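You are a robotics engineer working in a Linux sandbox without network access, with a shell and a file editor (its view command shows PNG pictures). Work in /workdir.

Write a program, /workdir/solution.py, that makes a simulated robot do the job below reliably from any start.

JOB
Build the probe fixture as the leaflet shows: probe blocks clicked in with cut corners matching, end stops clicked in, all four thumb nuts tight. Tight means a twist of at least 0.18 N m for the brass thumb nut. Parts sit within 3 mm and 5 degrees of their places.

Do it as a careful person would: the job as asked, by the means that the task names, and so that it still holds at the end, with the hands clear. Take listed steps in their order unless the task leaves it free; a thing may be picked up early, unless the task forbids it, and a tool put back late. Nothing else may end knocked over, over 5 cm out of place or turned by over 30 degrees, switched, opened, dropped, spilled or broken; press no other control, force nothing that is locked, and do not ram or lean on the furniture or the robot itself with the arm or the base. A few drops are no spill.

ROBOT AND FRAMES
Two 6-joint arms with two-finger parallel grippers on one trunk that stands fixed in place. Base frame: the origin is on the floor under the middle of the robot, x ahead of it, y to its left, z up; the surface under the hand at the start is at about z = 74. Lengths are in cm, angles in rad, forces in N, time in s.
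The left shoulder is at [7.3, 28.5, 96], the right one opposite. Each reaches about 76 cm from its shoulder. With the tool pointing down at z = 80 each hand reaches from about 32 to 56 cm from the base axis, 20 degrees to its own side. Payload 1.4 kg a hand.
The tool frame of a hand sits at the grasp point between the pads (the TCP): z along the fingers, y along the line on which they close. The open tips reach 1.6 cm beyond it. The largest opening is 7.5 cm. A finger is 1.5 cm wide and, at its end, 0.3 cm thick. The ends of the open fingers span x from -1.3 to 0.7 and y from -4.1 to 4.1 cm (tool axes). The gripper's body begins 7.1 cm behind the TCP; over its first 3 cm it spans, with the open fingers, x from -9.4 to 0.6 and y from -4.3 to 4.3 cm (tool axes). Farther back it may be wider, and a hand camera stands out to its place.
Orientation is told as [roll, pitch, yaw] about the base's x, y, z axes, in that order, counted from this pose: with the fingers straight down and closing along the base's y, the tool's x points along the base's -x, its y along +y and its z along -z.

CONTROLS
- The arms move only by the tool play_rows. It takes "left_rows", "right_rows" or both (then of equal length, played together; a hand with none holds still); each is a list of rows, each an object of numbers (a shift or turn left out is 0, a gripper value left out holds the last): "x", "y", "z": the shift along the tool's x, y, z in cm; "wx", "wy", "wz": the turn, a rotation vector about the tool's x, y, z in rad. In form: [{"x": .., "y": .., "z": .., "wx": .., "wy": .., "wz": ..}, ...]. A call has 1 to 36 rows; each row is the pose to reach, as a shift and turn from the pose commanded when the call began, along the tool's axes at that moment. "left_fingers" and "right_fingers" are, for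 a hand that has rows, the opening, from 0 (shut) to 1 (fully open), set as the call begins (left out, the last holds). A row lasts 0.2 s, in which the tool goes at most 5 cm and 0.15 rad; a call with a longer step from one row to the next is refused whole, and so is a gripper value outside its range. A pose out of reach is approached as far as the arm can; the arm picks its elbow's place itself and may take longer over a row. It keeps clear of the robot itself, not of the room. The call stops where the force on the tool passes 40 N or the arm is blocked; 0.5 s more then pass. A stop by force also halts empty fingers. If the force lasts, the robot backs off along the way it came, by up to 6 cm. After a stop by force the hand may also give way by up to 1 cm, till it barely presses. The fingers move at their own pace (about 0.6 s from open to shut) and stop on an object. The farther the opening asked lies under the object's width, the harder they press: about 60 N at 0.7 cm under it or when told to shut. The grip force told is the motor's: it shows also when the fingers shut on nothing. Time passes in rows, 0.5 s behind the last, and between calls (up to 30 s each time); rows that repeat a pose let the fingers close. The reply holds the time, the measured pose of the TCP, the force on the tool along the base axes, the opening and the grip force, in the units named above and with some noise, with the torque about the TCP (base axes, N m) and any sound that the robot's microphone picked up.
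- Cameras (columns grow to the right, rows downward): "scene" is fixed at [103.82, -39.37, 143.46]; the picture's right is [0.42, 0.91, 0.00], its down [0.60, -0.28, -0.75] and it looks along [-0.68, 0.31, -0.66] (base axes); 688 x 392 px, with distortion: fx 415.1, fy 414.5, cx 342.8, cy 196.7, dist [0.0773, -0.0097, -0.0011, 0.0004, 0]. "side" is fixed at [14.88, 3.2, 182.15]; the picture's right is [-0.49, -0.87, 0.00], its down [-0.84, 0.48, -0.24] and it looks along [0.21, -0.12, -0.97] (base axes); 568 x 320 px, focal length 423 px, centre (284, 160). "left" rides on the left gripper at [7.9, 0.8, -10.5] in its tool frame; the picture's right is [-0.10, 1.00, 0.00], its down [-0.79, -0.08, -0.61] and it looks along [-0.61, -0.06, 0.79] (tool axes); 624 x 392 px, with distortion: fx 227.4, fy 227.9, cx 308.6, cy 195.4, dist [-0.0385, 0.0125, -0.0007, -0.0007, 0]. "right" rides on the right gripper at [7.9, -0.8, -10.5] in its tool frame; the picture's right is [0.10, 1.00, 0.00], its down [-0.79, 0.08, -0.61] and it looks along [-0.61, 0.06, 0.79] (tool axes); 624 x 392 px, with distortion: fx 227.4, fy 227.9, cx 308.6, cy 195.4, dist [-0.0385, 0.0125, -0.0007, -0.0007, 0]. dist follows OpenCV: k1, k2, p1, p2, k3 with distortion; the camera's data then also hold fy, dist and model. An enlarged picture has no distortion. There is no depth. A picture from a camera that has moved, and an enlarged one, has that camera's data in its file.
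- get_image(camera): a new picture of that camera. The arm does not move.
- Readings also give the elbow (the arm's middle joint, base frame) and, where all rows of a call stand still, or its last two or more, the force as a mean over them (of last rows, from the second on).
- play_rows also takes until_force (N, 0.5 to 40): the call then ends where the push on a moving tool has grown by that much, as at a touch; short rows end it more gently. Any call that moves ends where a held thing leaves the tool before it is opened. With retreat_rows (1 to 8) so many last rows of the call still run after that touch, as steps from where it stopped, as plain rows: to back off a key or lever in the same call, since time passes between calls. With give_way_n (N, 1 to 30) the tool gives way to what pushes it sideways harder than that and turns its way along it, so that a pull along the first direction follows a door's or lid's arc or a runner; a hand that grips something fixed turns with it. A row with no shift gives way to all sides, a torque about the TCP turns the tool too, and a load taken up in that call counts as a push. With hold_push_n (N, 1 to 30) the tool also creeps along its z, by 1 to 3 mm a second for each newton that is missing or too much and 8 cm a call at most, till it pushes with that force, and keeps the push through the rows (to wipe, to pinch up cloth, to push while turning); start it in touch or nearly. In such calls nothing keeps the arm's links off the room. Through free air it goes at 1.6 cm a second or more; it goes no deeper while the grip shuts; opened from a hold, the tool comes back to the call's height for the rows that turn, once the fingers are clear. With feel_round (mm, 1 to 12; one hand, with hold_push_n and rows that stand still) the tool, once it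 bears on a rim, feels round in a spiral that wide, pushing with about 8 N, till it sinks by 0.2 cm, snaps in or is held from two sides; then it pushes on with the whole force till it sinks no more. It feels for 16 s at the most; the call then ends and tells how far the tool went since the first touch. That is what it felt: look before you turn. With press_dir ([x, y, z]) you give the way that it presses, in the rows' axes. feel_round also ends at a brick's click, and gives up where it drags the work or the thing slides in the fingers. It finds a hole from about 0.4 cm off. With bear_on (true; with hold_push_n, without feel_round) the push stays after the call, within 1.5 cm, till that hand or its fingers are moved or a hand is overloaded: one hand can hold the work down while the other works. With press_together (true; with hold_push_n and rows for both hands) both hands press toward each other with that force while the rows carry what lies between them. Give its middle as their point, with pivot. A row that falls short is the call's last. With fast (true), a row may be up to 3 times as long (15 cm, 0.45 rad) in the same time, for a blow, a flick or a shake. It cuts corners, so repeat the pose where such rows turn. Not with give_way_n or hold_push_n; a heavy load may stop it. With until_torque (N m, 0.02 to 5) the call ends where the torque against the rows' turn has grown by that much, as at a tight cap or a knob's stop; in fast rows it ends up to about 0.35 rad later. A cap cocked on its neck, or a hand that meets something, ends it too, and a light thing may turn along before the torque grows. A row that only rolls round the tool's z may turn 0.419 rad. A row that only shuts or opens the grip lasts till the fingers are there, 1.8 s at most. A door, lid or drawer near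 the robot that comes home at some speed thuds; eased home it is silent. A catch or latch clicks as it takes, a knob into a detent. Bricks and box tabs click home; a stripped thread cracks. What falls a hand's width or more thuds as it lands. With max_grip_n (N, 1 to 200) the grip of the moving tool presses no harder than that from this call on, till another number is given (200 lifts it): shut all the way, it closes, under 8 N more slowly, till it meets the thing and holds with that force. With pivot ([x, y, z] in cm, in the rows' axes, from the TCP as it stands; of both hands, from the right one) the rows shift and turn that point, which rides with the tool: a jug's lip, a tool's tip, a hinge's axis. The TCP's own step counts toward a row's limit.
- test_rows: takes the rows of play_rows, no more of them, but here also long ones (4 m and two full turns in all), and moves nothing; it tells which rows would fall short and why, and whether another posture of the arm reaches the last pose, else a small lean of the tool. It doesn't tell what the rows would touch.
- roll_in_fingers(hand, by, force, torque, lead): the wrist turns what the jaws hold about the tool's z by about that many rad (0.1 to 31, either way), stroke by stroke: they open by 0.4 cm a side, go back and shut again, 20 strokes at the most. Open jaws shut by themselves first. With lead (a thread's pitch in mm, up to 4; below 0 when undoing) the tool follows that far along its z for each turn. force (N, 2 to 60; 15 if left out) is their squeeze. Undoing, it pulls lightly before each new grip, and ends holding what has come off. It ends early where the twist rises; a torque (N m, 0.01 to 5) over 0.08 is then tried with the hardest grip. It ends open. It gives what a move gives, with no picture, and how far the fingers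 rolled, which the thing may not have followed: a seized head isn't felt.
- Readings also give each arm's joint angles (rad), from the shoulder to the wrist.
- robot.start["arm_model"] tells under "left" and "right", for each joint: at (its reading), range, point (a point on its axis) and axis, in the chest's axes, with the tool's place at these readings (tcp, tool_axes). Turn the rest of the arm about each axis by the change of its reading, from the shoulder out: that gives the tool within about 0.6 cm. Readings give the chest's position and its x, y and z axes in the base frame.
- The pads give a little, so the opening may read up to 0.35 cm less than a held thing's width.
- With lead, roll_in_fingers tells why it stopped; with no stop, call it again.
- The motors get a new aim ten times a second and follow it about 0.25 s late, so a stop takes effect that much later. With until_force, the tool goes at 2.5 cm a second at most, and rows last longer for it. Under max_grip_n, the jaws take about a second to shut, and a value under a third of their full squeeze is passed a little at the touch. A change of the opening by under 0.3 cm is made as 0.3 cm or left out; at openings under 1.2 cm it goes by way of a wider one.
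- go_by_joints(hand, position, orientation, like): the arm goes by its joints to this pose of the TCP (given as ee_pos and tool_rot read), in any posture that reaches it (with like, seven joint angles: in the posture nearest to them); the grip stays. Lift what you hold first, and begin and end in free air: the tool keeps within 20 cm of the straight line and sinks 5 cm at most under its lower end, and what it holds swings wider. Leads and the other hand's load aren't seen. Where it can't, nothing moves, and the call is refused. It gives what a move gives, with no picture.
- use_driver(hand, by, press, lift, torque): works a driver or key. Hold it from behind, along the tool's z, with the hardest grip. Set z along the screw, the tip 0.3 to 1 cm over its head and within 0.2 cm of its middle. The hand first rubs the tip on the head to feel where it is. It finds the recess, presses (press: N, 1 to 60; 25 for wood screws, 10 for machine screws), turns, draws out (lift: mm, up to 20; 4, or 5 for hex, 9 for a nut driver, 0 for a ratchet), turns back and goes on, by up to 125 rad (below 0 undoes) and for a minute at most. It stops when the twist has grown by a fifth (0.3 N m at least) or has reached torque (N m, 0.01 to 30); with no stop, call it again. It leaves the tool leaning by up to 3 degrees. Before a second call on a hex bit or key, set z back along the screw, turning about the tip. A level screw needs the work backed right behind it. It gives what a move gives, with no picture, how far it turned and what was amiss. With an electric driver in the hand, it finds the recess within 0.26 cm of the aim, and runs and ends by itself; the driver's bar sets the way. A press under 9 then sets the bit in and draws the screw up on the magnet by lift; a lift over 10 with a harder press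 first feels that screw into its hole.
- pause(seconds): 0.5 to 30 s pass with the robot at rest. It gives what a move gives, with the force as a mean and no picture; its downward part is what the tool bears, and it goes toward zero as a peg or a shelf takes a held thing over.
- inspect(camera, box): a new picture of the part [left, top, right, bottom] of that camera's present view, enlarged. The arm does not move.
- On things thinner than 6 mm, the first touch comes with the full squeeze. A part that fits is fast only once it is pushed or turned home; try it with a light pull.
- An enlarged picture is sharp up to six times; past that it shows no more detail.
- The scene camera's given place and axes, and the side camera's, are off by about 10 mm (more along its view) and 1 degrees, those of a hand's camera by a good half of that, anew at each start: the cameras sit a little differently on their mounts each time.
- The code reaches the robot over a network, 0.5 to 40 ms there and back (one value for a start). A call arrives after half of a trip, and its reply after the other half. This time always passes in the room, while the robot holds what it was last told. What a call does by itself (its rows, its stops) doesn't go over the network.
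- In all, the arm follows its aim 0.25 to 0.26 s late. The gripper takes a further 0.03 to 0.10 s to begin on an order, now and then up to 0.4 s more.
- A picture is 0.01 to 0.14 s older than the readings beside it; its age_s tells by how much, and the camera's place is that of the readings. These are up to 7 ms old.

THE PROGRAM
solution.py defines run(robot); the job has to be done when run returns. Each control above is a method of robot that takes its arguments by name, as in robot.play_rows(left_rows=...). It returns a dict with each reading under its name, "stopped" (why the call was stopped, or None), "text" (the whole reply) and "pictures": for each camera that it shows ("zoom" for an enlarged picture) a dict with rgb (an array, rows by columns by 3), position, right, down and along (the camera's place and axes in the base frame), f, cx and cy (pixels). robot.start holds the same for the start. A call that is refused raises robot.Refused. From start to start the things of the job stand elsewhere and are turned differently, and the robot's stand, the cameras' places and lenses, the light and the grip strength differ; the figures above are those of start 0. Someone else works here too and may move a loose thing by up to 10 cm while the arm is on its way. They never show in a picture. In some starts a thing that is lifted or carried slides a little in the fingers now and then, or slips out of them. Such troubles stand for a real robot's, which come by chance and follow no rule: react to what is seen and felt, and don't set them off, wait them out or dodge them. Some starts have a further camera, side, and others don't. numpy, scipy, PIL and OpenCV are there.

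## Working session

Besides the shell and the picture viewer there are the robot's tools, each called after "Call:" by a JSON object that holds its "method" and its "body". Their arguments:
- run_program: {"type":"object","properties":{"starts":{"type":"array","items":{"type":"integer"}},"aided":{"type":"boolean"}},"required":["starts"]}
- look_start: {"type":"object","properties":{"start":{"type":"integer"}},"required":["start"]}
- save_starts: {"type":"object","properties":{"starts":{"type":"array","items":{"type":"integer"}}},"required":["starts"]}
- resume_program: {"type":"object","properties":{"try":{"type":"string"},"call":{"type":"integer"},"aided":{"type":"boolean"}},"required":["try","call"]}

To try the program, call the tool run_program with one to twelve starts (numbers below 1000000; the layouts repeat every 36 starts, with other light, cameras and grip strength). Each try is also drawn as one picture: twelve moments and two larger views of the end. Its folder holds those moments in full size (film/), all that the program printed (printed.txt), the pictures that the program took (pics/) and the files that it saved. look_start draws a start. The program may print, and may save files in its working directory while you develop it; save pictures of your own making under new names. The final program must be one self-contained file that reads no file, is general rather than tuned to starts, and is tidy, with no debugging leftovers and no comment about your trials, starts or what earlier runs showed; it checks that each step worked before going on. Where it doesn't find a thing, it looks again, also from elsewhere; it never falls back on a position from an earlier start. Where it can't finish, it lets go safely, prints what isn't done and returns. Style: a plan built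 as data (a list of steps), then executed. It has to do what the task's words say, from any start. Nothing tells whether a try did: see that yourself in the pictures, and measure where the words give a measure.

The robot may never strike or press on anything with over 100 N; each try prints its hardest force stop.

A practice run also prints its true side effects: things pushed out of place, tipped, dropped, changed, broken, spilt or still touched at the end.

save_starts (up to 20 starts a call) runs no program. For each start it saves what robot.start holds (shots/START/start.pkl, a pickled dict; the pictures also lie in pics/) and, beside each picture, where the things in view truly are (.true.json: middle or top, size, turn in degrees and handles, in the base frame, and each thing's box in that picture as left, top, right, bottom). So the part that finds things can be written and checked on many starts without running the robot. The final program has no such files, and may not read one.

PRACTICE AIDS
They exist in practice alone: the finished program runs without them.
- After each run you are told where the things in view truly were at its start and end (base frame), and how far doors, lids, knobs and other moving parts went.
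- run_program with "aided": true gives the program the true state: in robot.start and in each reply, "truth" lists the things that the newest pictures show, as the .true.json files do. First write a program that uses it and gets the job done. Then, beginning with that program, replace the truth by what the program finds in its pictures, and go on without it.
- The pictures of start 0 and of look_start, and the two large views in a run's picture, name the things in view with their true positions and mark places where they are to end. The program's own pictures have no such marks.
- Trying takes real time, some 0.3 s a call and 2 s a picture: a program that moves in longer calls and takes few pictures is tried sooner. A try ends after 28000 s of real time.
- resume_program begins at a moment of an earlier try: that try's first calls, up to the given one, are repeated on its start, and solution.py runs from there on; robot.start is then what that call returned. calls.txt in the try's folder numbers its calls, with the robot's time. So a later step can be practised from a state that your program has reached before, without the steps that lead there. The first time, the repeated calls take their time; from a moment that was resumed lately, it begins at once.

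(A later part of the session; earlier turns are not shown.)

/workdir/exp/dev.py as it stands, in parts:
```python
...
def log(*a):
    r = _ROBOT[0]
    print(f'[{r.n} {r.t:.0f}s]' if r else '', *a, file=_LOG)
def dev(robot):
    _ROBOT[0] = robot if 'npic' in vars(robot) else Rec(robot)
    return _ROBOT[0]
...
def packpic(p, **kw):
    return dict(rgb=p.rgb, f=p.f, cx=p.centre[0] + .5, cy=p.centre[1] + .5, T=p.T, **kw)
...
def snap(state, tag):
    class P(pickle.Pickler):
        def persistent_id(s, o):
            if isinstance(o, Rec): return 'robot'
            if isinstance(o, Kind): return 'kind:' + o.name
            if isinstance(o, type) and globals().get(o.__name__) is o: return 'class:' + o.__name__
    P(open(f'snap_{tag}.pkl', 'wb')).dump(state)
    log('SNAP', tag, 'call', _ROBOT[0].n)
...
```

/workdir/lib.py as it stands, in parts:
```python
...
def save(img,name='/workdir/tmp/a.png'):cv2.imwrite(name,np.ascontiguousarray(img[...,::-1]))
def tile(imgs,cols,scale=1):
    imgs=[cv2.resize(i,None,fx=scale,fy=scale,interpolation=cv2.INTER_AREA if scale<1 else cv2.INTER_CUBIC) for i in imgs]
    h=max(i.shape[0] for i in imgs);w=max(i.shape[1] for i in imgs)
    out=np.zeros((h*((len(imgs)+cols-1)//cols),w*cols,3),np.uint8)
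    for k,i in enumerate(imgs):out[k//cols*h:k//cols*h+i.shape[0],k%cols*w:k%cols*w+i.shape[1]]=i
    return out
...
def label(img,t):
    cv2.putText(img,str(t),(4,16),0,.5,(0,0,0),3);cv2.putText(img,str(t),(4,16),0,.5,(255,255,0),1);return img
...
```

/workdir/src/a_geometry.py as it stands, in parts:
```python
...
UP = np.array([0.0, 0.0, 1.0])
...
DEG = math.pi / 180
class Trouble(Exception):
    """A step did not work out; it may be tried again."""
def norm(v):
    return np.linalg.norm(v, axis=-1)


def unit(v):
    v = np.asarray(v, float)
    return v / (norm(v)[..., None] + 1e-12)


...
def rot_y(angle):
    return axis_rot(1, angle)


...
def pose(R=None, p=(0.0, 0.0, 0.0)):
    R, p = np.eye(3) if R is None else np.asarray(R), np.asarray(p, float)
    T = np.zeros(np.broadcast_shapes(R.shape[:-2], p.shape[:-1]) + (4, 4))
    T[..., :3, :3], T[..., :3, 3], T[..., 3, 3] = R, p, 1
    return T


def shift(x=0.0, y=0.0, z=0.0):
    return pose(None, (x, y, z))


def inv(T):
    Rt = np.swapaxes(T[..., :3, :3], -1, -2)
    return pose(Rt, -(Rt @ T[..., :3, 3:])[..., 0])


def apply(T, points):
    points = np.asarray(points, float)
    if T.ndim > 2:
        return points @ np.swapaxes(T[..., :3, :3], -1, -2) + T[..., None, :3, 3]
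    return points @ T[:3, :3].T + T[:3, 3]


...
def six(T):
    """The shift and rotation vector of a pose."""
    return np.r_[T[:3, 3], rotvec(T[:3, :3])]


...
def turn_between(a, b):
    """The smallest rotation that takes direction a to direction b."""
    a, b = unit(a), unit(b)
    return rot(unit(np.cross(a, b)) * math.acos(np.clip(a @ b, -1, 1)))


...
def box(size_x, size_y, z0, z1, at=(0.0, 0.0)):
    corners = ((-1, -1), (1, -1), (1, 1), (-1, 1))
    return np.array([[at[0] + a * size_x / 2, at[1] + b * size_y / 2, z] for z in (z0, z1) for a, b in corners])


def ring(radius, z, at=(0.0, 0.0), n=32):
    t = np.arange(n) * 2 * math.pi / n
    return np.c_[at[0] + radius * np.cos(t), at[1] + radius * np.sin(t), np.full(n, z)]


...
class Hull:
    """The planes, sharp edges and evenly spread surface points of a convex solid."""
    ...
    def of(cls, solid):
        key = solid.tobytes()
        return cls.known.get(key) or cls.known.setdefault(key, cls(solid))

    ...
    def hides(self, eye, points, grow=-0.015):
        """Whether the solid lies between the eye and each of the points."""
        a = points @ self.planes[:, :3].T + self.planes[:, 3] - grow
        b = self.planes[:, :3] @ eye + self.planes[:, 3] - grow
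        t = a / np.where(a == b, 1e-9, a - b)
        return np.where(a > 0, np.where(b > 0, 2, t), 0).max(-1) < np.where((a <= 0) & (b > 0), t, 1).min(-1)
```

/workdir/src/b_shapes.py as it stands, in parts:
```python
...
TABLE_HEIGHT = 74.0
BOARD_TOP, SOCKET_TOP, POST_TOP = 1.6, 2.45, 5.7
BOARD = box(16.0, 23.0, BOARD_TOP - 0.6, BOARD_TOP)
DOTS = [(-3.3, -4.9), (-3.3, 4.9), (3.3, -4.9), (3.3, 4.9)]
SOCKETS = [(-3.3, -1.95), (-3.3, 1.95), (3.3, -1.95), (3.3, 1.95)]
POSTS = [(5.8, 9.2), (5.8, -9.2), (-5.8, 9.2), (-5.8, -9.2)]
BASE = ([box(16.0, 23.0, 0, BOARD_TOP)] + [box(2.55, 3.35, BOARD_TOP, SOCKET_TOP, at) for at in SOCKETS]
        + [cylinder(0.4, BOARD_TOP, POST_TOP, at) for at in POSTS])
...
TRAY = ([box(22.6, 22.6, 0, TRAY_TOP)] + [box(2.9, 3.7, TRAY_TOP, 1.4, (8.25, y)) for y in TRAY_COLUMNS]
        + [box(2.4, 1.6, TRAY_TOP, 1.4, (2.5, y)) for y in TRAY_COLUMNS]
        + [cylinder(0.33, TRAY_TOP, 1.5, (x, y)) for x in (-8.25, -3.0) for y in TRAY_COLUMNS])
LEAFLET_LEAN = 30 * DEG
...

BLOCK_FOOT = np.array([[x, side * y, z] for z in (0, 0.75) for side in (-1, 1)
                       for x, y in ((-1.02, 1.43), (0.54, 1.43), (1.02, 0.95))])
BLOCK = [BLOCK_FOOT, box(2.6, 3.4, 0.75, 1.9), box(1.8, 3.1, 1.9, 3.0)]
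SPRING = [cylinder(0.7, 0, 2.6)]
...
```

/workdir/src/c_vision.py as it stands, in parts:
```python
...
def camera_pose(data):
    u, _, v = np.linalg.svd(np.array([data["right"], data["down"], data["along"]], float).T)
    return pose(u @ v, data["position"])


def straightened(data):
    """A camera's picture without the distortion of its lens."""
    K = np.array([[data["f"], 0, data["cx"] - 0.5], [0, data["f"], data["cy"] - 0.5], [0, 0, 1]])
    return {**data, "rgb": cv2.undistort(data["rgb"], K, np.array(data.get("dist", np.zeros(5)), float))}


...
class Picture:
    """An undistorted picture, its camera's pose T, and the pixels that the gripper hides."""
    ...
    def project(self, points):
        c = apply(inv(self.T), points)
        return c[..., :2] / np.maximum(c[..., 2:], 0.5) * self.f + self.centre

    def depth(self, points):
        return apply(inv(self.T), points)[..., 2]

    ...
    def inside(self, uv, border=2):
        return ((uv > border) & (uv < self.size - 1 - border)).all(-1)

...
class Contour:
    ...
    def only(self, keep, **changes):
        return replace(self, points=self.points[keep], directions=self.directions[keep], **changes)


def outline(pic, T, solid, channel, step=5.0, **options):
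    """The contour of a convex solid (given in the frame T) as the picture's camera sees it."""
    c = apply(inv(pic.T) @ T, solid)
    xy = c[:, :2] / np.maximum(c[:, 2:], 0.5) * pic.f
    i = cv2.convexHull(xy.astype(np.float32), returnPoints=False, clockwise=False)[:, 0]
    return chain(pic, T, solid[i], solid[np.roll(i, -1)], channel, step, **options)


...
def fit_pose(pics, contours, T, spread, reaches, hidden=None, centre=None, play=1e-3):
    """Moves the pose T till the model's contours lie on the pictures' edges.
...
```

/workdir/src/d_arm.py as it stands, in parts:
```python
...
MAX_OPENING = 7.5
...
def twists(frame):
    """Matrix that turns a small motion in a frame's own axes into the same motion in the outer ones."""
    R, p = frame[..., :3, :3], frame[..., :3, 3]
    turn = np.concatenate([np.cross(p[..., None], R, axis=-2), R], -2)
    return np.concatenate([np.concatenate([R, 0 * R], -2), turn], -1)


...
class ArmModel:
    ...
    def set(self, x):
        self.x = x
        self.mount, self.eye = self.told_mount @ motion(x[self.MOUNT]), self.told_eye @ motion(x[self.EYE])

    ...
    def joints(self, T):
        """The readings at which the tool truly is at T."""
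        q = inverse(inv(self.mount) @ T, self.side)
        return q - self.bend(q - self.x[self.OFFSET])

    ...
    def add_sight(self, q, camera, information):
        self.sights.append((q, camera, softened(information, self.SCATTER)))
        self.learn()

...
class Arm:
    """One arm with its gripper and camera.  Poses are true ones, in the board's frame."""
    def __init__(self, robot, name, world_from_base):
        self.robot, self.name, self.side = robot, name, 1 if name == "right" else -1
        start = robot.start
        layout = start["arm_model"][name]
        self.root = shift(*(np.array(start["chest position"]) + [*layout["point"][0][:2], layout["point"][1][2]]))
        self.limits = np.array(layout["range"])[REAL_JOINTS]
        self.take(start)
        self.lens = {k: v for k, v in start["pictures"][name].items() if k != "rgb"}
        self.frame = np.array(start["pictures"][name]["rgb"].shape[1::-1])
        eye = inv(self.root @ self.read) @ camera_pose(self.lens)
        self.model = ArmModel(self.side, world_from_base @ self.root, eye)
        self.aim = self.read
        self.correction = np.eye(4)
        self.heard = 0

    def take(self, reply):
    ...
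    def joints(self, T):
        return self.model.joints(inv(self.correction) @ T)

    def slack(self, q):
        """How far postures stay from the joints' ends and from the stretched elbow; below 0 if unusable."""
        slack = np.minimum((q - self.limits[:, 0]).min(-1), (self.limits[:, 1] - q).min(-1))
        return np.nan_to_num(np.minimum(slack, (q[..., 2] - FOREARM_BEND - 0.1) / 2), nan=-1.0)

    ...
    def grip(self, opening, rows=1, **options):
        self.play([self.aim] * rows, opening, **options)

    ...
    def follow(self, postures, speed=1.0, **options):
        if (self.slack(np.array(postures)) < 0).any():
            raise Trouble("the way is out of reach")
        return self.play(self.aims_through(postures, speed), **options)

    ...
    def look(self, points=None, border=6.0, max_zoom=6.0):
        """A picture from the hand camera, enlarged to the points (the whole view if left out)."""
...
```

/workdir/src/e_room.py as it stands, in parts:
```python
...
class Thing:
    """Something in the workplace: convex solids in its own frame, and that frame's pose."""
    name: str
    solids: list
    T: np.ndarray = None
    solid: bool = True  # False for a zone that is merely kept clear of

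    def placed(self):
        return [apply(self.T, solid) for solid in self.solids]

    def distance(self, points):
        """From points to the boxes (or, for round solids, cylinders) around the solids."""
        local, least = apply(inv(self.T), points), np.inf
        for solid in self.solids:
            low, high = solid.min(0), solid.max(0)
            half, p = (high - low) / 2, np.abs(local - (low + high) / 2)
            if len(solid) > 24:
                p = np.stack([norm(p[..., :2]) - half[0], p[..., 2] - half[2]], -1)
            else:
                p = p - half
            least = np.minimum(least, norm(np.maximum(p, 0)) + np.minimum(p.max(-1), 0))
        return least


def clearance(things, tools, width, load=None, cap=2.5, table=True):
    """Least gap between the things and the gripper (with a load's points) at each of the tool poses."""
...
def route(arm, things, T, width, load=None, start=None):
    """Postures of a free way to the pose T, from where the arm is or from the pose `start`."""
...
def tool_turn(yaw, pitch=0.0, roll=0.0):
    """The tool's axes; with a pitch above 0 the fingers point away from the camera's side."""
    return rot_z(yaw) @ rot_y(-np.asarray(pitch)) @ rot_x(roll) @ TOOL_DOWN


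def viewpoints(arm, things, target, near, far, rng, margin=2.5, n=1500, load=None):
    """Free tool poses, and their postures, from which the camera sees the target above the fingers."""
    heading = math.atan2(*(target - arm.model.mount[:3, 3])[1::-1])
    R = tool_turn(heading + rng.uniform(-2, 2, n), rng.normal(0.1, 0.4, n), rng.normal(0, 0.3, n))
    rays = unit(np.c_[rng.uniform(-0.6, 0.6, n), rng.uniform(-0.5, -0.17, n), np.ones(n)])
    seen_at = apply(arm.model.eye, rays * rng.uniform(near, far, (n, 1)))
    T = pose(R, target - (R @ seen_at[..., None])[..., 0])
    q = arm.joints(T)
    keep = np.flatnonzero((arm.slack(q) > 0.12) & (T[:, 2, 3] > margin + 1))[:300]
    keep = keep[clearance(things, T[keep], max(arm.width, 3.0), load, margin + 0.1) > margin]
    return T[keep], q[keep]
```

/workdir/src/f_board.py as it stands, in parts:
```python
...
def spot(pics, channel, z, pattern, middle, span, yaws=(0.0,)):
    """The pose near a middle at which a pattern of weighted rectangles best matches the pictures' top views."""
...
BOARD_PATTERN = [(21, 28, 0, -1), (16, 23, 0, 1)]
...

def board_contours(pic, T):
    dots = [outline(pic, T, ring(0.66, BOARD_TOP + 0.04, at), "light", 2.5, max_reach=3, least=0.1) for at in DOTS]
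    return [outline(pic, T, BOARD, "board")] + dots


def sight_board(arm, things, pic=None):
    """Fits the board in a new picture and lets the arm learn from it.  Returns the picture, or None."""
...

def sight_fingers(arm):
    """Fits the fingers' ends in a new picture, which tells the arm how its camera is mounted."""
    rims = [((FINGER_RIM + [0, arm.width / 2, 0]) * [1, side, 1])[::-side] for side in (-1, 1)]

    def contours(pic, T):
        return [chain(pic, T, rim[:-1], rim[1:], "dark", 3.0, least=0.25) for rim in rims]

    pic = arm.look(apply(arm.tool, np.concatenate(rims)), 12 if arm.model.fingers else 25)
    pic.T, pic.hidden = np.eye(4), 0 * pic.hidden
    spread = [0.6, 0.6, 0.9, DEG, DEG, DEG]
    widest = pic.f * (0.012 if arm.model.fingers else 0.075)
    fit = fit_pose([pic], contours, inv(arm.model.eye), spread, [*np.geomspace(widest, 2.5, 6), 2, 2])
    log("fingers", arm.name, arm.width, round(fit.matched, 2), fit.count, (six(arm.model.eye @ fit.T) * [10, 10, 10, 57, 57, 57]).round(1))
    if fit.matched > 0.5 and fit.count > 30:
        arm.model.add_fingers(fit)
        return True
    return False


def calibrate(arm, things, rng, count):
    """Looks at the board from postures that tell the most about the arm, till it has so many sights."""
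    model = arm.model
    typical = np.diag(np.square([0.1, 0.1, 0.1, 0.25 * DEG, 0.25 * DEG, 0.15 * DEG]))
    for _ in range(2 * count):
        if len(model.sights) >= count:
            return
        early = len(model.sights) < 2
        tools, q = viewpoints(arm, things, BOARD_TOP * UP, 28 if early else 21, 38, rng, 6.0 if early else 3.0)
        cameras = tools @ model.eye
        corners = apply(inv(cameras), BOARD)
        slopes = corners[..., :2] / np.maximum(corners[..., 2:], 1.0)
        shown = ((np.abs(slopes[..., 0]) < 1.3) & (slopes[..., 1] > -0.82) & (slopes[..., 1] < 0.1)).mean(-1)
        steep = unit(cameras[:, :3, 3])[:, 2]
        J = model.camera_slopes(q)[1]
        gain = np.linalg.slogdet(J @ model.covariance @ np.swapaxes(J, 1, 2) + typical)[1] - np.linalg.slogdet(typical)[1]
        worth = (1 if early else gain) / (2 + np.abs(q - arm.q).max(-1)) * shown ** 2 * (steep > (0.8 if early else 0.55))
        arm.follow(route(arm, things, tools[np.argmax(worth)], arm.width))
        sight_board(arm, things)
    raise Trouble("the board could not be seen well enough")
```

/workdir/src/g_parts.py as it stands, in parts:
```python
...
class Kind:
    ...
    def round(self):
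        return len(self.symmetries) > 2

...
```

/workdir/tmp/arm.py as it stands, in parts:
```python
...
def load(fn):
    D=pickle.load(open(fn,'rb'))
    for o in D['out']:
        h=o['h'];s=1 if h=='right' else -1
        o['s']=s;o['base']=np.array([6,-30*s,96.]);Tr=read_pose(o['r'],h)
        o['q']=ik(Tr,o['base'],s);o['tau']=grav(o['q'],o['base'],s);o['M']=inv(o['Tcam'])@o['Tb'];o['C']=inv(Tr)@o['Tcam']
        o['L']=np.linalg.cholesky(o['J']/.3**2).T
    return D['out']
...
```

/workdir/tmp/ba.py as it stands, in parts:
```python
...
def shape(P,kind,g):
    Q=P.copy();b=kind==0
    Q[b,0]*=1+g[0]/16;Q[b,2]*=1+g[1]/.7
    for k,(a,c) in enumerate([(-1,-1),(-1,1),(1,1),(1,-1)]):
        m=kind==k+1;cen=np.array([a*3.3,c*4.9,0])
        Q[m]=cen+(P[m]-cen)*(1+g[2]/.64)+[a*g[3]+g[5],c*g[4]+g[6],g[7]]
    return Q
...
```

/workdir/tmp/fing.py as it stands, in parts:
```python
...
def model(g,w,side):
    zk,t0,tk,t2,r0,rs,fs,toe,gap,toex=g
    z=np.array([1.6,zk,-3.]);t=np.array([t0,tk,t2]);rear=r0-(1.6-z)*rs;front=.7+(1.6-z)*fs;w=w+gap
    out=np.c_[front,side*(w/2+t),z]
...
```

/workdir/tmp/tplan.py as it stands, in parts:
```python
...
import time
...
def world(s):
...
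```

```bash
cd /workdir && d=$(ls -d runs/* | tail -1); cat $d/log.txt | grep -v 'in hand' | tail -62 | cut -c1-170
```

```text
[0 620s] range -29.999999999999996 50.0
[7 626s] grip 16.4
[8 627s] g 15 50 pos [ 1.1  1.9 -4.9] tilt 0.5 yaw -9.8 lead [-0.1   0.17  0.33 -0.02  0.2   0.07] M [0.07, -0.03, -0.03] w 2.54 []
[9 628s] g 15 45 pos [-0.   0.8 -5.4] tilt 0.5 yaw -14.2 lead [-0.08  0.87 -1.18  0.81  0.16  0.68] M [-0.02, -0.05, 0.03] w 2.51 []
[10 629s] g 15 40 pos [-0.1  1.5 -4.7] tilt 0.6 yaw -18.9 lead [-0.25  0.99 -1.2   0.87 -0.03  0.81] M [-0.05, 0.12, 0.1] w 2.48 []
[11 630s] g 15 35 pos [-1.5  1.6 -5. ] tilt 0.4 yaw -23.3 lead [-0.29  0.82 -1.    0.58  0.11  1.45] M [0.03, -0.06, 0.23] w 2.48 []
[12 631s] g 15 30 pos [-1.5  1.9 -5.2] tilt 0.3 yaw -28.0 lead [-0.4   0.45 -0.31  0.13 -0.04  1.59] M [-0.03, -0.02, 0.26] w 2.54 []
[13 632s] g 15 25 pos [-2.1  2.6 -5. ] tilt 0.4 yaw -33.6 lead [-0.36  0.85 -1.06  0.59  0.21  1.04] M [0.03, 0.03, 0.22] w 2.54 []
[14 633s] g 15 20 pos [-3.   3.7 -5.3] tilt 0.5 yaw -38.5 lead [-0.41  0.38 -0.29 -0.06  0.47  1.11] M [-0.03, 0.02, 0.19] w 2.54 []
[15 634s] g 15 15 pos [-3.5  4.8 -5.4] tilt 0.7 yaw -43.8 lead [-0.43  0.51 -0.62  0.17  0.75  0.74] M [-0.01, -0.02, 0.08] w 2.51 []
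[16 635s] g 15 10 pos [-3.9  5.7 -5.4] tilt 0.8 yaw -48.8 lead [-0.5   0.17 -0.01 -0.31  0.85  0.73] M [0.02, 0.02, 0.11] w 2.48 []
[18 636s] board right 0.08 0.97 143 [ 0.9 -0.  -1.   0.2  0.  -0.1]
[25 643s] grip 22.8
[26 644s] g 25 50 pos [ -2.4   2.  -10.2] tilt 0.7 yaw -9.8 lead [-0.1  -0.28 -0.18  0.04  0.64  0.13] M [-0.01, 0.09, 0.0] w 2.54 []
[27 645s] g 25 45 pos [ -2.6   1.5 -10.3] tilt 0.5 yaw -13.7 lead [-0.22 -0.14 -0.45  0.25  0.38  1.11] M [0.05, 0.03, 0.11] w 2.51 []
[28 647s] g 25 40 pos [ -3.2   1.9 -10.1] tilt 0.4 yaw -18.7 lead [-0.3   0.41 -1.46  0.89  0.32  1.03] M [-0.1, 0.08, 0.09] w 2.48 []
[29 648s] g 25 35 pos [ -3.2   1.4 -10.7] tilt 0.5 yaw -22.4 lead [-0.46 -0.61  0.4  -0.32 -0.05  2.16] M [0.05, -0.05, 0.19] w 2.48 []
[30 648s] g 25 30 pos [ -3.1   2.3 -10.4] tilt 0.4 yaw -27.1 lead [-0.48 -0.73  0.67 -0.4   0.15  2.42] M [0.06, -0.06, 0.3] w 2.51 []
[31 650s] g 25 25 pos [ -4.    3.1 -10.7] tilt 0.5 yaw -32.7 lead [-0.48 -0.37 -0.12  0.04  0.34  1.8 ] M [0.03, -0.02, 0.22] w 2.54 []
[32 650s] g 25 20 pos [ -4.5   4.2 -10.6] tilt 0.6 yaw -37.9 lead [-0.61 -0.46  0.06 -0.13  0.33  1.5 ] M [0.05, 0.06, 0.25] w 2.51 []
[33 651s] g 25 15 pos [ -5.2   5.3 -10.1] tilt 0.4 yaw -43.5 lead [-0.74  0.17 -1.01  0.56  0.29  0.74] M [0.02, 0.02, 0.11] w 2.48 []
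[34 652s] g 25 10 pos [ -5.5   6.5 -10.5] tilt 0.8 yaw -48.3 lead [-0.71 -0.06 -0.74  0.48  0.77  1.05] M [-0.07, 0.04, 0.21] w 2.48 []
[36 653s] board right 0.08 0.97 141 [-0.2  0.3  0.2 -0.   0.1 -0.1]
[39 657s] grip 33.8
[40 658s] g 35 50 pos [-0.1  1.6 -6.6] tilt 0.4 yaw -10.0 lead [-0.07  0.45 -0.69  0.51  0.28 -0.07] M [0.07, -0.02, -0.05] w 2.48 []
[41 659s] g 35 45 pos [-0.1  0.3 -7. ] tilt 0.3 yaw -13.7 lead [-0.06  0.24 -0.34  0.33  0.18  1.26] M [-0.03, -0.05, 0.13] w 2.48 []
[42 660s] g 35 40 pos [-0.2  1.  -6.8] tilt 0.3 yaw -18.2 lead [-0.22  0.11 -0.03  0.19  0.04  1.57] M [0.01, 0.06, 0.21] w 2.48 []
[43 661s] g 35 35 pos [-1.7  0.8 -7. ] tilt 0.1 yaw -22.0 lead [-0.34  0.15 -0.15  0.1  -0.02  2.66] M [0.01, 0.02, 0.33] w 2.48 []
[44 662s] g 35 30 pos [-1.9  1.5 -6.7] tilt 0.2 yaw -26.1 lead [-0.47  0.02  0.15  0.02 -0.05  3.39] M [-0.07, 0.07, 0.44] w 2.48 []
[45 663s] g 35 25 pos [-2.9  2.4 -7.1] tilt 0.4 yaw -32.2 lead [-0.56  0.7  -1.22  0.87 -0.1   2.28] M [-0.06, -0.06, 0.37] w 2.51 []
[46 664s] g 35 20 pos [-3.4  3.5 -6.6] tilt 0.3 yaw -37.6 lead [-0.51  0.27 -0.38  0.14  0.31  1.92] M [-0.01, -0.09, 0.28] w 2.51 []
[47 665s] g 35 15 pos [-4.3  4.2 -6.9] tilt 0.2 yaw -42.8 lead [-0.67  0.55 -0.95  0.46  0.13  1.48] M [-0.03, -0.02, 0.18] w 2.48 []
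[48 666s] g 35 10 pos [-4.7  5.4 -7. ] tilt 0.7 yaw -47.8 lead [-0.59  0.14 -0.28 -0.01  0.69  1.61] M [-0.05, 0.03, 0.22] w 2.44 []
[50 667s] board right 0.08 0.98 144 [ 0.4 -0.   0.1  0.  -0.  -0.1]
[54 672s] grip 41.5
[55 672s] g 45 50 pos [-0.4  1.4 -9.3] tilt 0.4 yaw -9.7 lead [-0.04 -0.32  0.16  0.09  0.42  0.24] M [0.2, -0.15, -0.03] w 2.51 []
[56 673s] g 45 45 pos [-0.1  0.9 -9.4] tilt 0.4 yaw -13.2 lead [-0.18  0.17 -0.73  0.87  0.14  1.66] M [0.04, -0.02, 0.15] w 2.48 []
[57 674s] g 45 40 pos [-0.2  0.8 -9.4] tilt 0.1 yaw -18.2 lead [-0.19 -0.66  0.84 -0.24  0.08  1.66] M [0.0, 0.06, 0.18] w 2.48 []
[58 675s] g 45 35 pos [-0.8  0.8 -9.3] tilt 0.3 yaw -21.6 lead [-0.32 -0.09 -0.21  0.55  0.01  3.08] M [-0.1, 0.15, 0.43] w 2.48 []
[59 676s] g 45 30 pos [-1.9  1.5 -9.6] tilt 0.4 yaw -26.0 lead [-0.5   0.15 -0.72  0.89 -0.09  3.53] M [-0.04, 0.05, 0.53] w 2.48 []
[60 677s] g 45 25 pos [-1.3  1.3 -9.7] tilt 0.3 yaw -31.6 lead [-0.42 -0.06 -0.34  0.7  -0.12  2.99] M [0.07, -0.08, 0.43] w 2.51 []
[61 678s] g 45 20 pos [-0.5  0.7 -9.4] tilt 0.5 yaw -37.4 lead [-0.32  0.02 -0.4   0.77 -0.28  2.29] M [0.07, -0.08, 0.28] w 2.51 []
[62 679s] g 45 15 pos [ 0.7  0.4 -9.2] tilt 0.7 yaw -43.3 lead [-0.3  -0.1  -0.07  0.58 -0.56  1.41] M [0.07, 0.03, 0.24] w 2.48 []
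[63 680s] g 45 10 pos [ -0.   -0.5 -10.1] tilt 0.7 yaw -48.1 lead [-0.24  0.07 -0.59  0.92 -0.6   1.66] M [0.02, -0.1, 0.26] w 2.48 []
[65 681s] board right 0.08 0.98 125 [-1.2  1.   0.5  0.1  0.   0. ]
[72 688s] grip 59.9
[73 689s] g 60 50 pos [ -2.7   1.1 -10.4] tilt 0.3 yaw -10.1 lead [-0.16  0.51 -1.72  0.93  0.15 -0.25] M [0.03, 0.12, -0.03] w 2.48 []
[74 690s] g 60 45 pos [ -2.1   0.7 -10.2] tilt 0.5 yaw -12.9 lead [-0.27 -0.75  0.77 -0.51  0.1   1.83] M [0.17, 0.0, 0.26] w 2.48 []
[75 691s] g 60 40 pos [ -3.3   1.  -10.2] tilt 0.5 yaw -17.6 lead [-0.3  -0.11 -0.5   0.22  0.26  2.09] M [0.07, 0.0, 0.31] w 2.44 []
[76 692s] g 60 35 pos [ -3.4   1.3 -10.3] tilt 0.4 yaw -21.1 lead [-0.48 -0.63  0.53 -0.35  0.09  3.41] M [0.03, 0.06, 0.44] w 2.44 []
[77 692s] g 60 30 pos [ -3.9   1.6 -10.4] tilt 0.2 yaw -24.8 lead [-0.59  0.13 -0.91  0.85  0.07  4.61] M [-0.14, 0.11, 0.73] w 2.48 []
[78 694s] g 60 25 pos [ -3.9   2.5 -10.2] tilt 0.2 yaw -30.8 lead [-0.64 -0.52  0.36 -0.16 -0.01  3.55] M [0.09, -0.01, 0.5] w 2.48 []
[79 694s] g 60 20 pos [ -5.2   3.7 -10.6] tilt 0.3 yaw -36.2 lead [-0.69 -0.05 -0.68  0.51  0.26  3.15] M [0.13, -0.06, 0.47] w 2.48 []
[80 695s] g 60 15 pos [ -4.7   4.6 -10.5] tilt 0.7 yaw -41.8 lead [-0.57 -0.08 -0.67  0.64  0.66  2.67] M [0.13, -0.1, 0.35] w 2.48 []
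[81 696s] g 60 10 pos [ -4.7   5.6 -10.6] tilt 1.0 yaw -47.4 lead [-0.53  0.14 -1.16  1.08  0.98  2.07] M [-0.05, 0.02, 0.25] w 2.41 []
[83 697s] board right 0.08 0.97 141 [ 0.4 -1.  -0.3 -0.1  0.   0.1]
```

```bash
cd /workdir
cat > tmp/t.py <<'E'
exec(open('lib.py').read())
M=pickle.load(open('runs/013_start21/meas.pkl','rb'))
print([(i,m.get('what')) for i,m in enumerate(M)])
ims=[label(m['rgb'].copy(),i) for i,m in enumerate(M) if 'plate' in str(m.get('what'))][:6]
if ims:save(tile(ims,3,.85))
E
rm -f tmp/a.png; python3 tmp/t.py
```

```text
[(0, 'board'), (1, 'sockets'), (2, 'socket'), (3, 'post'), (4, 'post'), (5, 'board'), (6, 'sockets'), (7, 'socket'), (8, 'post'), (9, 'post'), (10, 'board'), (11, 'sockets'), (12, 'socket'), (13, 'post'), (14, 'post'), (15, 'board'), (16, 'sockets'), (17, 'socket'), (18, 'post'), (19, 'post'), (20, 'board'), (21, 'sockets'), (22, 'socket'), (23, 'post'), (24, 'post'), (25, 'board'), (26, 'sockets'), (27, 'socket'), (28, 'post'), (29, 'post'), (30, 'tray'), (31, 'trayq'), (32, 'trayq'), (33, 'trayq'), (34, 'trayq'), (35, 'tray'), (36, 'trayq'), (37, 'trayq'), (38, 'trayq'), (39, 'trayq'), (40, 'tray'), (41, 'trayq'), (42, 'trayq'), (43, 'trayq'), (44, 'trayq'), (45, 'tray'), (46, 'trayq'), (47, 'trayq'), (48, 'trayq'), (49, 'trayq')]
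```

View /workdir/tmp/a.png

```text
The path /workdir/tmp/a.png does not exist. Please provide a valid path.
```

```bash
cd /workdir && sed -i 's/BOARD_TOP, SOCKET_TOP, POST_TOP = 1.6, 2.45, 5.7/BOARD_TOP, SOCKET_TOP, POST_TOP = 1.8, 2.65, 5.9/' src/b_shapes.py && cat > tmp/t.py <<'E'
__name__='x'
exec(open('tmp/tplan.py').read())
ims=[]
for s in (0,3,5,7,12,23,32,21,16):
    st,W,arms=world(s);v=st['pictures']['scene'];p=Picture(straightened(v),W@camera_pose(v));im=p.rgb.copy()
    for y in (-70,-60,-50,40,50):cv2.polylines(im,[p.project(np.array([[-24,y,0],[30,y,0.]])).astype(np.int32)],False,(255,0,255) if y in(-60,40) else (0,255,255),1)
    for x in (-24,30):cv2.polylines(im,[p.project(np.array([[x,-70,0],[x,50,0.]])).astype(np.int32)],False,(255,255,0),1)
    ims.append(label(im,f'{s} {-W[:2,3]}'))
save(tile(ims,3,.8))
mn=[]
for s in range(36):
    st,W,arms=world(s);d=json.load(open(f'shots/{s}/pics/000_scene.true.json'));d=d['things'] if isinstance(d,dict) else d
    c=np.array([apply(W,t['centre']) for t in d if 'plate' not in t['name']]);pl=[apply(W,t['centre'])[:2].round() for t in d if 'plate' in t['name']]
    mn.append((s,int(c[:,1].min()),int(c[:,1].min()-W[1,3]),*[int(v) for v in (pl[0] if pl else [])]))
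print(mn)
E
rm -f tmp/a.png; python3 tmp/t.py
```

```text
[(0, -49, -50, -5, 25), (1, -44, -45, -7, 26), (2, -42, -34, 0, 31), (3, -43, -29, -2, 27), (4, -44, -41, -8, 26), (5, -46, -54, 0, 31), (6, -46, -47, -8, 28), (7, -36, -45, 7, 38), (8, -50, -50, 4, 31), (9, -48, -54, 1, 34), (10, -49, -47, -3, 35), (11, -50, -41, 1, 26), (12, -41, -44, -8, 31), (13, -41, -43, -4, 36), (14, -44, -41, 7, 35), (15, -40, -30, -8, 34), (16, -47, -36, 3, 34), (17, -40, -34, -4, 30), (18, -46, -34, -12, 28), (19, -49, -47, 4, 36), (20, -45, -48, -7, 32), (21, -46, -50, -2, 32), (22, -47, -44, -7, 30), (23, -48, -39, -4, 26), (24, -47, -39, -9, 29), (25, -43, -35, 0, 34), (26, -40, -34, -2, 38), (27, -48, -50, -6, 27), (28, -48, -35, 2, 33), (29, -42, -44, -8, 36), (30, -43, -42, 2, 34), (31, -46, -37, 0, 29), (32, -46, -33, -5, 28), (33, -49, -40, -2, 31), (34, -46, -49, 1, 30), (35, -43, -43, -4, 36)]
```

View /workdir/tmp/a.png

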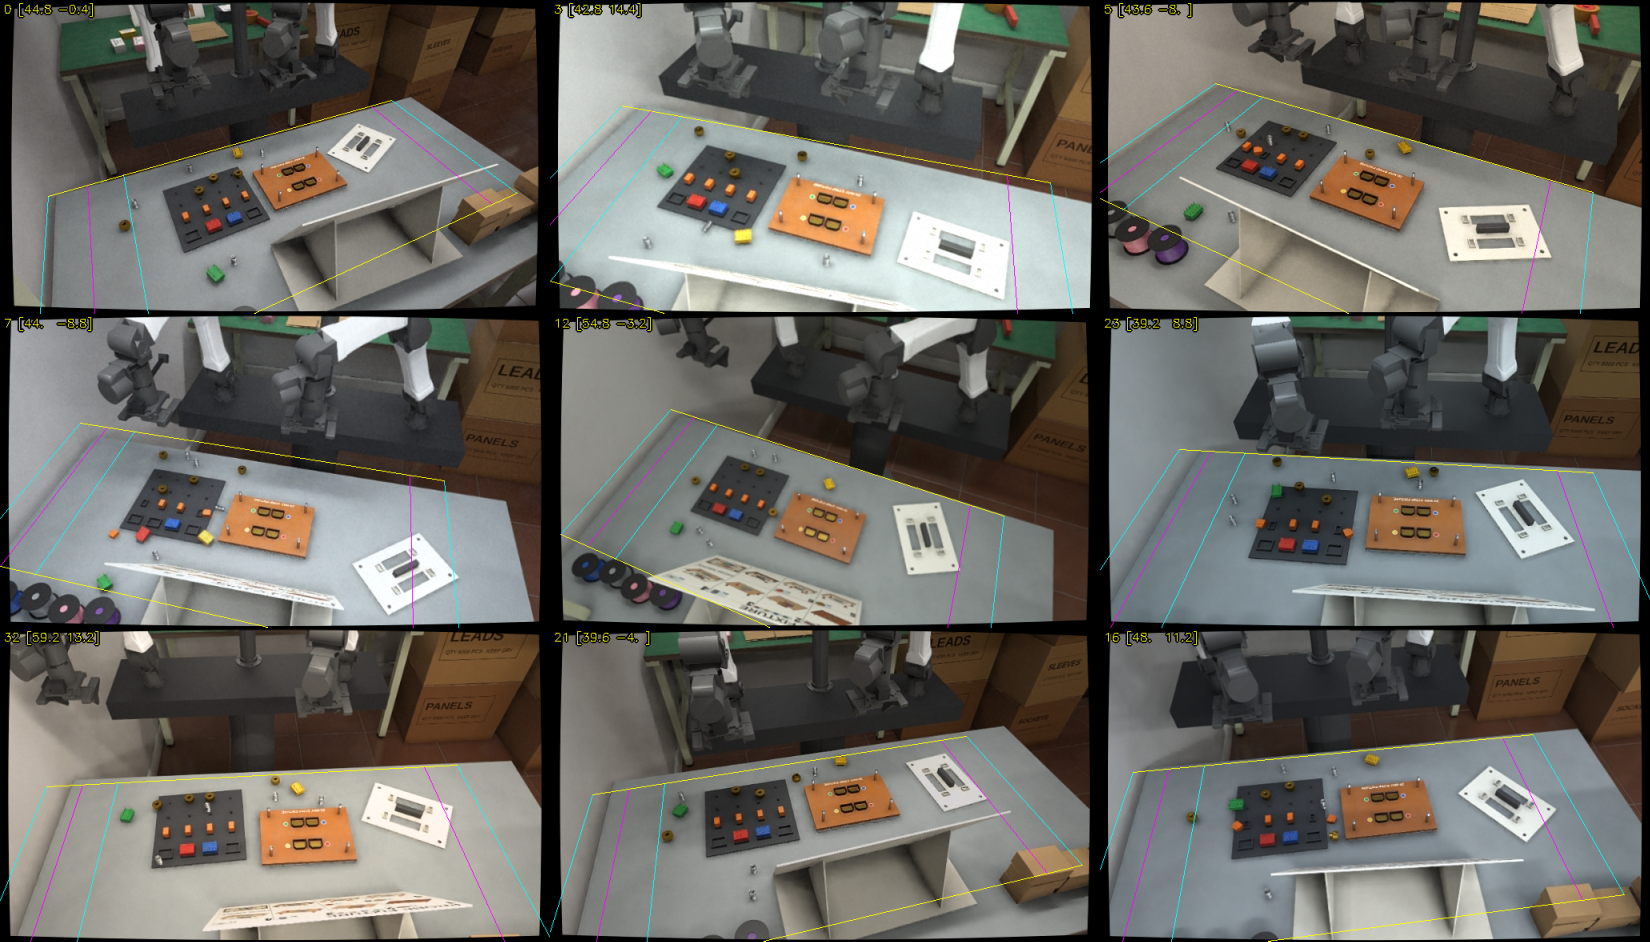

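```bash
cd /workdir && python3 - <<'E'
p='src/c_vision.py';s=open(p).read()
s=s.replace('''    c = apply(inv(pic.T) @ T, solid)
    xy = c[:, :2] / np.maximum(c[:, 2:], 0.5) * pic.f
''','''    rays = unit(apply(inv(pic.T) @ T, solid))
    c = rays @ turn_between(UP, rays.sum(0))
    xy = c[:, :2] / np.maximum(c[:, 2:], 0.02) * 1000
''')
open(p,'w').write(s)

p='src/b_shapes.py';s=open(p).read()
s=s.replace('''BASE = ([box(16.0, 23.0, 0, BOARD_TOP)] + [box(2.55, 3.35, BOARD_TOP, SOCKET_TOP, at) for at in SOCKETS]''','''BASE = ([box(16.0, 23.0, 0, BOARD_TOP)] + [keyed(2.55, 3.35, 0.62, BOARD_TOP, SOCKET_TOP, at) for at in SOCKETS]''')
s=s.replace('''BLOCK_FOOT = np.array([[x, side * y, z] for z in (0, 0.75) for side in (-1, 1)
                       for x, y in ((-1.02, 1.43), (0.54, 1.43), (1.02, 0.95))])
BLOCK = [BLOCK_FOOT, box''','''BLOCK = [keyed(2.04, 2.86, 0.48, 0, 0.75), box''')
open(p,'w').write(s)

p='src/a_geometry.py';s=open(p).read()
s=s.replace('''def ring(radius''','''def keyed(size_x, size_y, cut, z0, z1, at=(0.0, 0.0)):
    """A box whose two upright edges on the +x side are cut off."""
    x, y = size_x / 2, size_y / 2
    return np.array([[at[0] + a, at[1] + side * b, z] for z in (z0, z1) for side in (-1, 1)
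                     for a, b in ((-x, y), (x - cut, y), (x, y - cut))])


def ring(radius''')
open(p,'w').write(s)

p='src/e_room.py';s=open(p).read()
s=s.replace('''    solid: bool = True  # False for a zone that is merely kept clear of
''','''    solid: bool = True      # False for a zone that is merely kept clear of
    marks: list = ()        # shapes, with their channels and contour options, by which a camera finds its own place
''')
i=s.index('def viewpoints')
s=s[:i]+'''def viewpoints(arm, things, target, near, far, rng, margin=2.5, band=(-0.5, -0.17), lean=0.4):
    """Free tool poses, and their postures, from which the camera sees the target in this band of its picture."""
    n = 1500
    heading = math.atan2(*(target - arm.model.mount[:3, 3])[1::-1])
    R = tool_turn(heading + rng.uniform(-2, 2, n), rng.normal(0.1, lean, n), rng.normal(0, 0.3, n))
    rays = unit(np.c_[rng.uniform(-0.6, 0.6, n), rng.uniform(*band, n), np.ones(n)])
    seen_at = apply(arm.model.eye, rays * rng.uniform(near, far, (n, 1)))
    T = pose(R, target - (R @ seen_at[..., None])[..., 0])
    q = arm.joints(T)
    keep = np.flatnonzero((arm.slack(q) > 0.12) & (T[:, 2, 3] > margin + 1))[:200]
    keep = keep[clearance(things, T[keep], MAX_OPENING, None, margin + 0.1) > margin]
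    return T[keep], q[keep]
'''
open(p,'w').write(s)

p='src/f_board.py';s=open(p).read()
i=s.index('def board_contours');j=s.index('def sight_fingers');k=s.index('def calibrate')
s=s[:i]+'''BASE_MARKS = ([(BOARD, "board", {})]
              + [(ring(0.66, BOARD_TOP + 0.04, at), "light", dict(step=2.5, max_reach=3, least=0.1)) for at in DOTS])
TRAY_MARKS = [(TRAY[0], "dark", dict(least=0.25))]


def visible_marks(pic, marked, things, grow):
    """Contours of some things' marks (in the board's frame), without the bits that any of the things hide."""
    contours = []
    for owner in marked:
        for solid, channel, options in owner.marks:
            contour = outline(pic, np.eye(4), apply(owner.T, solid), channel, **options)
            contours.append((owner, contour.only(pic.inside(pic.project(contour.points), -40) & (pic.depth(contour.points) > 3))))
    points = np.concatenate([contour.points for _, contour in contours])
    owners = np.concatenate([np.full(len(contour.points), id(owner)) for owner, contour in contours])
    hidden = np.zeros(len(points), bool)
    for thing in (thing for thing in things if thing.solid):
        eye, local = apply(inv(thing.T), pic.T[:3, 3]), apply(inv(thing.T), points)
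        for solid, placed in zip(thing.solids, thing.placed()):
            hull = Hull.of(solid)
            ask = (points[:, 2] < placed[:, 2].max() - 0.1) & ~hidden
            ask &= (owners != id(thing)) | ((local @ hull.planes[:, :3].T + hull.planes[:, 3]).max(1) > grow + 0.05)
            hidden[ask] = hull.hides(eye, local[ask], grow)
    ends = np.cumsum([len(contour.points) for _, contour in contours])
    return [contour.only(~part) for (_, contour), part in zip(contours, np.split(hidden, ends))]


def fit_marks(pics, marked, things, prior, blur, start=np.eye(4)):
    """The motion, by about `blur` cm, that puts some things' marks where the pictures show them."""
    contours = {id(pic.rgb): visible_marks(pic, marked, things, min(blur + 0.1, 0.45)) for pic in pics}
    middles = [unit(marked[0].T[:3, 3] - pic.T[:3, 3]) for pic in pics]
    scale = np.mean([pic.f * max(-way[2], 0.6) / max(pic.T[2, 3], 9.0) for pic, way in zip(pics, middles)])
    widest = np.clip((3 * min(blur, 0.7) + 0.25) * scale, 5, 40)
    return fit_pose(pics, lambda pic, T: contours[id(pic.rgb)], start, prior, [*np.geomspace(widest, 2.5, 5), 2, 2],
                    centre=np.eye(4))


def locate(arm, q, pic, marked, things, learn=True):
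    """Corrects the pose of a picture taken at the posture q by the marks that it shows, if it shows enough."""
    doubt = arm.model.doubt(q)
    blur = math.sqrt(np.trace(doubt[:3, :3]) + 100 * np.trace(doubt[3:, 3:]))
    start = spot([pic], "board", BOARD_TOP, BOARD_PATTERN, (0, 0), (8, 8), np.arange(-12, 13, 3) * DEG) if blur > 2 else np.eye(4)
    fit = fit_marks([pic], marked, things, np.linalg.inv(9 * doubt), blur, start)
    log("marks", arm.name, round(blur, 2), round(fit.matched, 2), fit.count, (six(fit.T) * [10, 10, 10, 57, 57, 57]).round(1))
    if fit.matched < 0.55 or fit.count < 50:
        return None
    pic.T = inv(fit.T) @ pic.T
    if learn:
        arm.model.add_sight(q, pic.T, fit.information)
    return fit


def refit_flat(thing, pics, things, blur):
    """Corrects the place and yaw of a thing that lies flat.  Returns how well its marks were found."""
    middle = twists(shift(*thing.T[:3, 3]))
    spread = middle @ np.diag(np.square([1, 1, 0.02, 0.001, 0.001, 0.1])) @ middle.T
    fit = fit_marks(pics, [thing], things, np.linalg.inv(spread), blur)
    log("flat", thing.name, round(fit.matched, 2), fit.count, six(fit.T @ thing.T) * [1, 1, 1, 57, 57, 57])
    if fit.matched > 0.4:
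        thing.T = fit.T @ thing.T
    return fit.matched


'''+s[j:k]+s[k:].replace('''        sight_board(arm, things)
''','''        locate(arm, arm.q, arm.look(BOARD, 10 if len(model.sights) > 3 else 200), [t for t in things if t.name == "base"], things)
''')
open(p,'w').write(s)
E
cat > src/h_cell.py <<'E'


# ---------------------------------------------------------------- the cell: both arms and all that is known

CLUTTER = 3.3   # the height of loose parts
TABLE = np.stack(np.meshgrid(np.arange(-23, 28, 2.0), np.arange(-63, 50, 2.0), [1.0]), -1).reshape(-1, 3)
TILE = np.array([0.6, 0.37])    # half the size of a survey picture, in focal lengths


class Cell:
    def __init__(self, robot):
        self.rng = np.random.default_rng(0)
        pics = [Picture(straightened(data), camera_pose(data)) for data in robot.start["pictures"].values()]
        board = spot(pics, "board", TABLE_HEIGHT + BOARD_TOP, BOARD_PATTERN, (48, 4), (18, 18), np.array([-10, 0, 10]) * DEG)
        from_base = inv(shift(z=TABLE_HEIGHT) @ board)
        self.arms = [Arm(robot, name, from_base) for name in ("right", "left")]
        self.out = set(self.arms)
        self.base = Thing("base", BASE, np.eye(4), marks=BASE_MARKS)
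        self.leaflet = Thing("leaflet", [box(8, 50, 0, 31, (4, 0))], pose(rot_y(LEAFLET_LEAN), (13.5, 1, 0)), False)
        self.clutter = Thing("clutter", [box(60, 130, 0, CLUTTER)], np.eye(4), False)
        self.things = [self.base, self.leaflet, Thing("robot", [box(26, 84, 84, 93)], from_base, False),
                       Thing("surroundings", [box(20, 140, 0, 16, (40, 0)), box(90, 10, 0, 80, (0, -72))], np.eye(4), False)]
        self.tray = self.plate = None
        self.seen = np.zeros(len(TABLE))

    @property
    def parts(self):
        return [thing for thing in self.things if isinstance(thing, Part)]

    @property
    def marked(self):
        return [thing for thing in self.things if thing.marks]

    def go(self, arm, T, opening=None, load=None, speed=1.0):
        """Takes an arm over the loose parts to a pose, with the other arm out of its way."""
        for other in self.out - {arm}:
            self.park(other)
        self.out.add(arm)
        things = [thing for thing in self.things if thing is not arm.held] + [self.clutter]
        way = route(arm, things, T, round(max(arm.width, opening or 0), 1), load)
        stopped = arm.follow(way, speed, opening=opening)
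        if stopped:
            raise Trouble(f"the {arm.name} arm was stopped on its way")

    def park(self, arm):
        T = arm.model.mount @ pose(tool_turn(-arm.side * 0.45), (27, -arm.side * 12, 100 - arm.root[2, 3]))
        arm.correction = np.eye(4)
        arm.follow(route(arm, self.things + [self.clutter], T, MAX_OPENING), opening=MAX_OPENING)
        self.out.discard(arm)

    def calibrate(self, arm):
        """Lets an arm learn its camera's place from its fingers, and its joints' errors from the board."""
        for other in self.out - {arm}:
            self.park(other)
        self.out.add(arm)
        calibrate(arm, self.things + [self.clutter], self.rng, 8)
        for turn in (0.0, 0.5, -0.5, 1.0):
            self.go(arm, arm.model.mount @ pose(tool_turn(turn), (36, -arm.side * 8, 86 - arm.root[2, 3])))
            for opening in (MAX_OPENING, 2.4):
                arm.grip(opening, 2)
                sight_fingers(arm)
            arm.grip(MAX_OPENING)
            if len(arm.model.fingers) >= 2:
                return
        raise Trouble(f"the {arm.name} fingers could not be seen")

    def in_view(self, cameras, aims):
        """Which places of the table pictures around these aims would show from these camera poses."""
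        c, aims = apply(inv(cameras), TABLE), (inv(cameras) @ np.r_[aims, 1])[..., None, :3]
        xy = c[..., :2] / np.maximum(c[..., 2:], 1.0)
        middle = np.maximum(aims[..., :2] / aims[..., 2:], [-9, TILE[1] - 0.84])
        way = cameras[..., None, :3, 3] - TABLE
        shown = (np.abs(xy - middle) < TILE * 0.92).all(-1) & (xy[..., 1] < -0.13) & (unit(way)[..., 2] > 0.62) & (norm(way) < 44)
        hull, back = Hull.of(self.leaflet.solids[0]), inv(self.leaflet.T)
        for k in np.ndindex(cameras.shape[:-2]) if self.leaflet.solid else ():
            shown[k][shown[k]] = ~hull.hides(apply(back, cameras[k][:3, 3]), apply(back, TABLE[shown[k]]), 1.0)
        return shown

    def scan(self, wanted):
        """Moves a camera to where it sees the most of the table's places, by their weights.  Returns a wide and a near view."""
        options = []
        for aim in TABLE[self.rng.choice(len(TABLE), 8, p=wanted ** 2 / (wanted ** 2).sum())]:
            for arm in (arm for arm in self.arms if aim[1] * arm.side < 12):
                tools, q = viewpoints(arm, self.things + [self.clutter], aim, 27, 36, self.rng, band=(-0.55, -0.4))
                if len(tools):
                    worth = self.in_view(tools[:60] @ arm.model.eye, aim) @ wanted / (5 + np.abs(q[:60] - arm.q).max(-1) + 2 * (arm not in self.out))
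                    options.append((worth.max(), arm, aim, tools[worth.argmax()]))
        if not options:
            raise Trouble("no place to look from")
        _, arm, aim, T = max(options, key=lambda option: option[0])
        arm.correction = np.eye(4)
        self.go(arm, T, MAX_OPENING)
        self.seen += self.in_view(arm.camera, aim)
        c = apply(inv(arm.camera), aim)
        return arm, arm.q, arm.look(), arm.look(apply(arm.camera, 30 * box(*2 * TILE, 1, 1, c[:2] / c[2])), 0)
E
python3 - <<'E'
p='/workdir/src/d_arm.py';s=open(p).read()
s=s.replace("        self.heard = 0\n","        self.heard, self.held = 0, None\n")
open(p,'w').write(s)
E
cat > exp/x6.py <<'E'

def run(robot):
    robot = dev(robot)
    cell = Cell(robot)
    views = []
    for arm in cell.arms[::-1]:
        if arm.name == 'right':
            o = cell.arms[1]; arm.model.told_mount = o.model.mount @ inv(o.root) @ arm.root; arm.model.set(arm.model.x)
        cell.calibrate(arm)
        log(arm.name, arm.model.x.reshape(5, 6) * np.array([[1, 1, 1, 57.3, 57.3, 57.3]] * 2 + [[57.3] * 6] * 3))
    x, y = TABLE[:, 0], TABLE[:, 1]
    prior = np.where((x > 14) & (np.abs(y) < 20), 0, 1.0) * np.where((y > -54) & (y < 16), 1, np.where((y > 20) & (y < 42) & (np.abs(x) < 14), .7, .1))
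    for k in range(16):
        wanted = prior * .3 ** cell.seen
        log('wanted', wanted.sum() / prior.sum(), (cell.seen[prior == 1] == 0).mean(), (cell.seen[prior == 1] < 2).mean())
        arm, q, wide, near = cell.scan(wanted)
        views.append((arm.name, q, packpic(wide, hidden=wide.hidden), packpic(near, hidden=near.hidden)))
    snap((cell, views, robot.start.get('truth')), 'survey')
E
./build.sh exp/dev.py exp/x6.py exp/tail.py
```

```text
(no output)
```

Call:
{"method": "run_program", "body": {"starts": [7], "aided": true}}

```text
start 7: the program ran to its end; ended at 149 s after 99 calls; force stops 0; side effects: none; picture: runs/022_start7/film.png
truly, at the start (base frame, cm): white floating plate middle [50.8, 29.1, 75.3], turned -51.0 degrees; steel spring middle [42.1, -21.5, 74.7], turned 172.0 degrees; steel spring middle [24.4, -37.9, 75.3], turned 139.0 degrees; steel spring middle [27.1, -33.9, 75.3], turned 155.0 degrees; steel spring middle [60.4, -32.4, 75.3], turned -35.0 degrees; red probe block middle [55.6, -38.2, 75.9], turned -20.0 degrees; yellow probe block middle [52.9, -21.7, 75.9], turned -113.0 degrees; blue probe block middle [51.0, -31.8, 76.3], turned -90.0 degrees; green probe block middle [70.2, -41.3, 75.5], turned -127.0 degrees; brass thumb nut middle [27.0, -19.3, 75.0], turned -142.0 degrees; orange end stop middle [45.0, -24.2, 75.3], turned -173.0 degrees; brass thumb nut middle [34.8, -31.8, 75.7], turned -90.0 degrees; orange end stop middle [45.2, -31.8, 75.8], turned -90.0 degrees; brass thumb nut middle [40.2, -39.2, 75.7], turned -138.0 degrees; orange end stop middle [45.2, -37.3, 75.8], turned -90.0 degrees; brass thumb nut middle [26.2, -45.3, 75.0], turned -66.0 degrees
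truly, at the end (base frame, cm): white floating plate middle [50.8, 29.1, 75.3], turned -51.0 degrees; steel spring middle [42.1, -21.5, 74.7], turned 172.0 degrees; steel spring middle [24.4, -37.9, 75.3], turned 139.0 degrees; steel spring middle [27.1, -33.9, 75.3], turned 155.0 degrees; steel spring middle [60.4, -32.4, 75.3], turned -35.0 degrees; red probe block middle [55.6, -38.2, 75.9], turned -20.0 degrees; yellow probe block middle [52.9, -21.7, 75.9], turned -113.0 degrees; blue probe block middle [51.0, -31.8, 76.3], turned -90.0 degrees; green probe block middle [70.2, -41.3, 75.5], turned -127.0 degrees; brass thumb nut middle [27.0, -19.3, 75.0], turned -142.0 degrees; orange end stop middle [45.0, -24.2, 75.3], turned -173.0 degrees; brass thumb nut middle [34.8, -31.8, 75.7], turned -90.0 degrees; orange end stop middle [45.2, -31.8, 75.8], turned -90.0 degrees; brass thumb nut middle [40.2, -39.2, 75.7], turned -138.0 degrees; orange end stop middle [45.2, -37.3, 75.8], turned -90.0 degrees; brass thumb nut middle [26.2, -45.3, 75.0], turned -66.0 degrees
```

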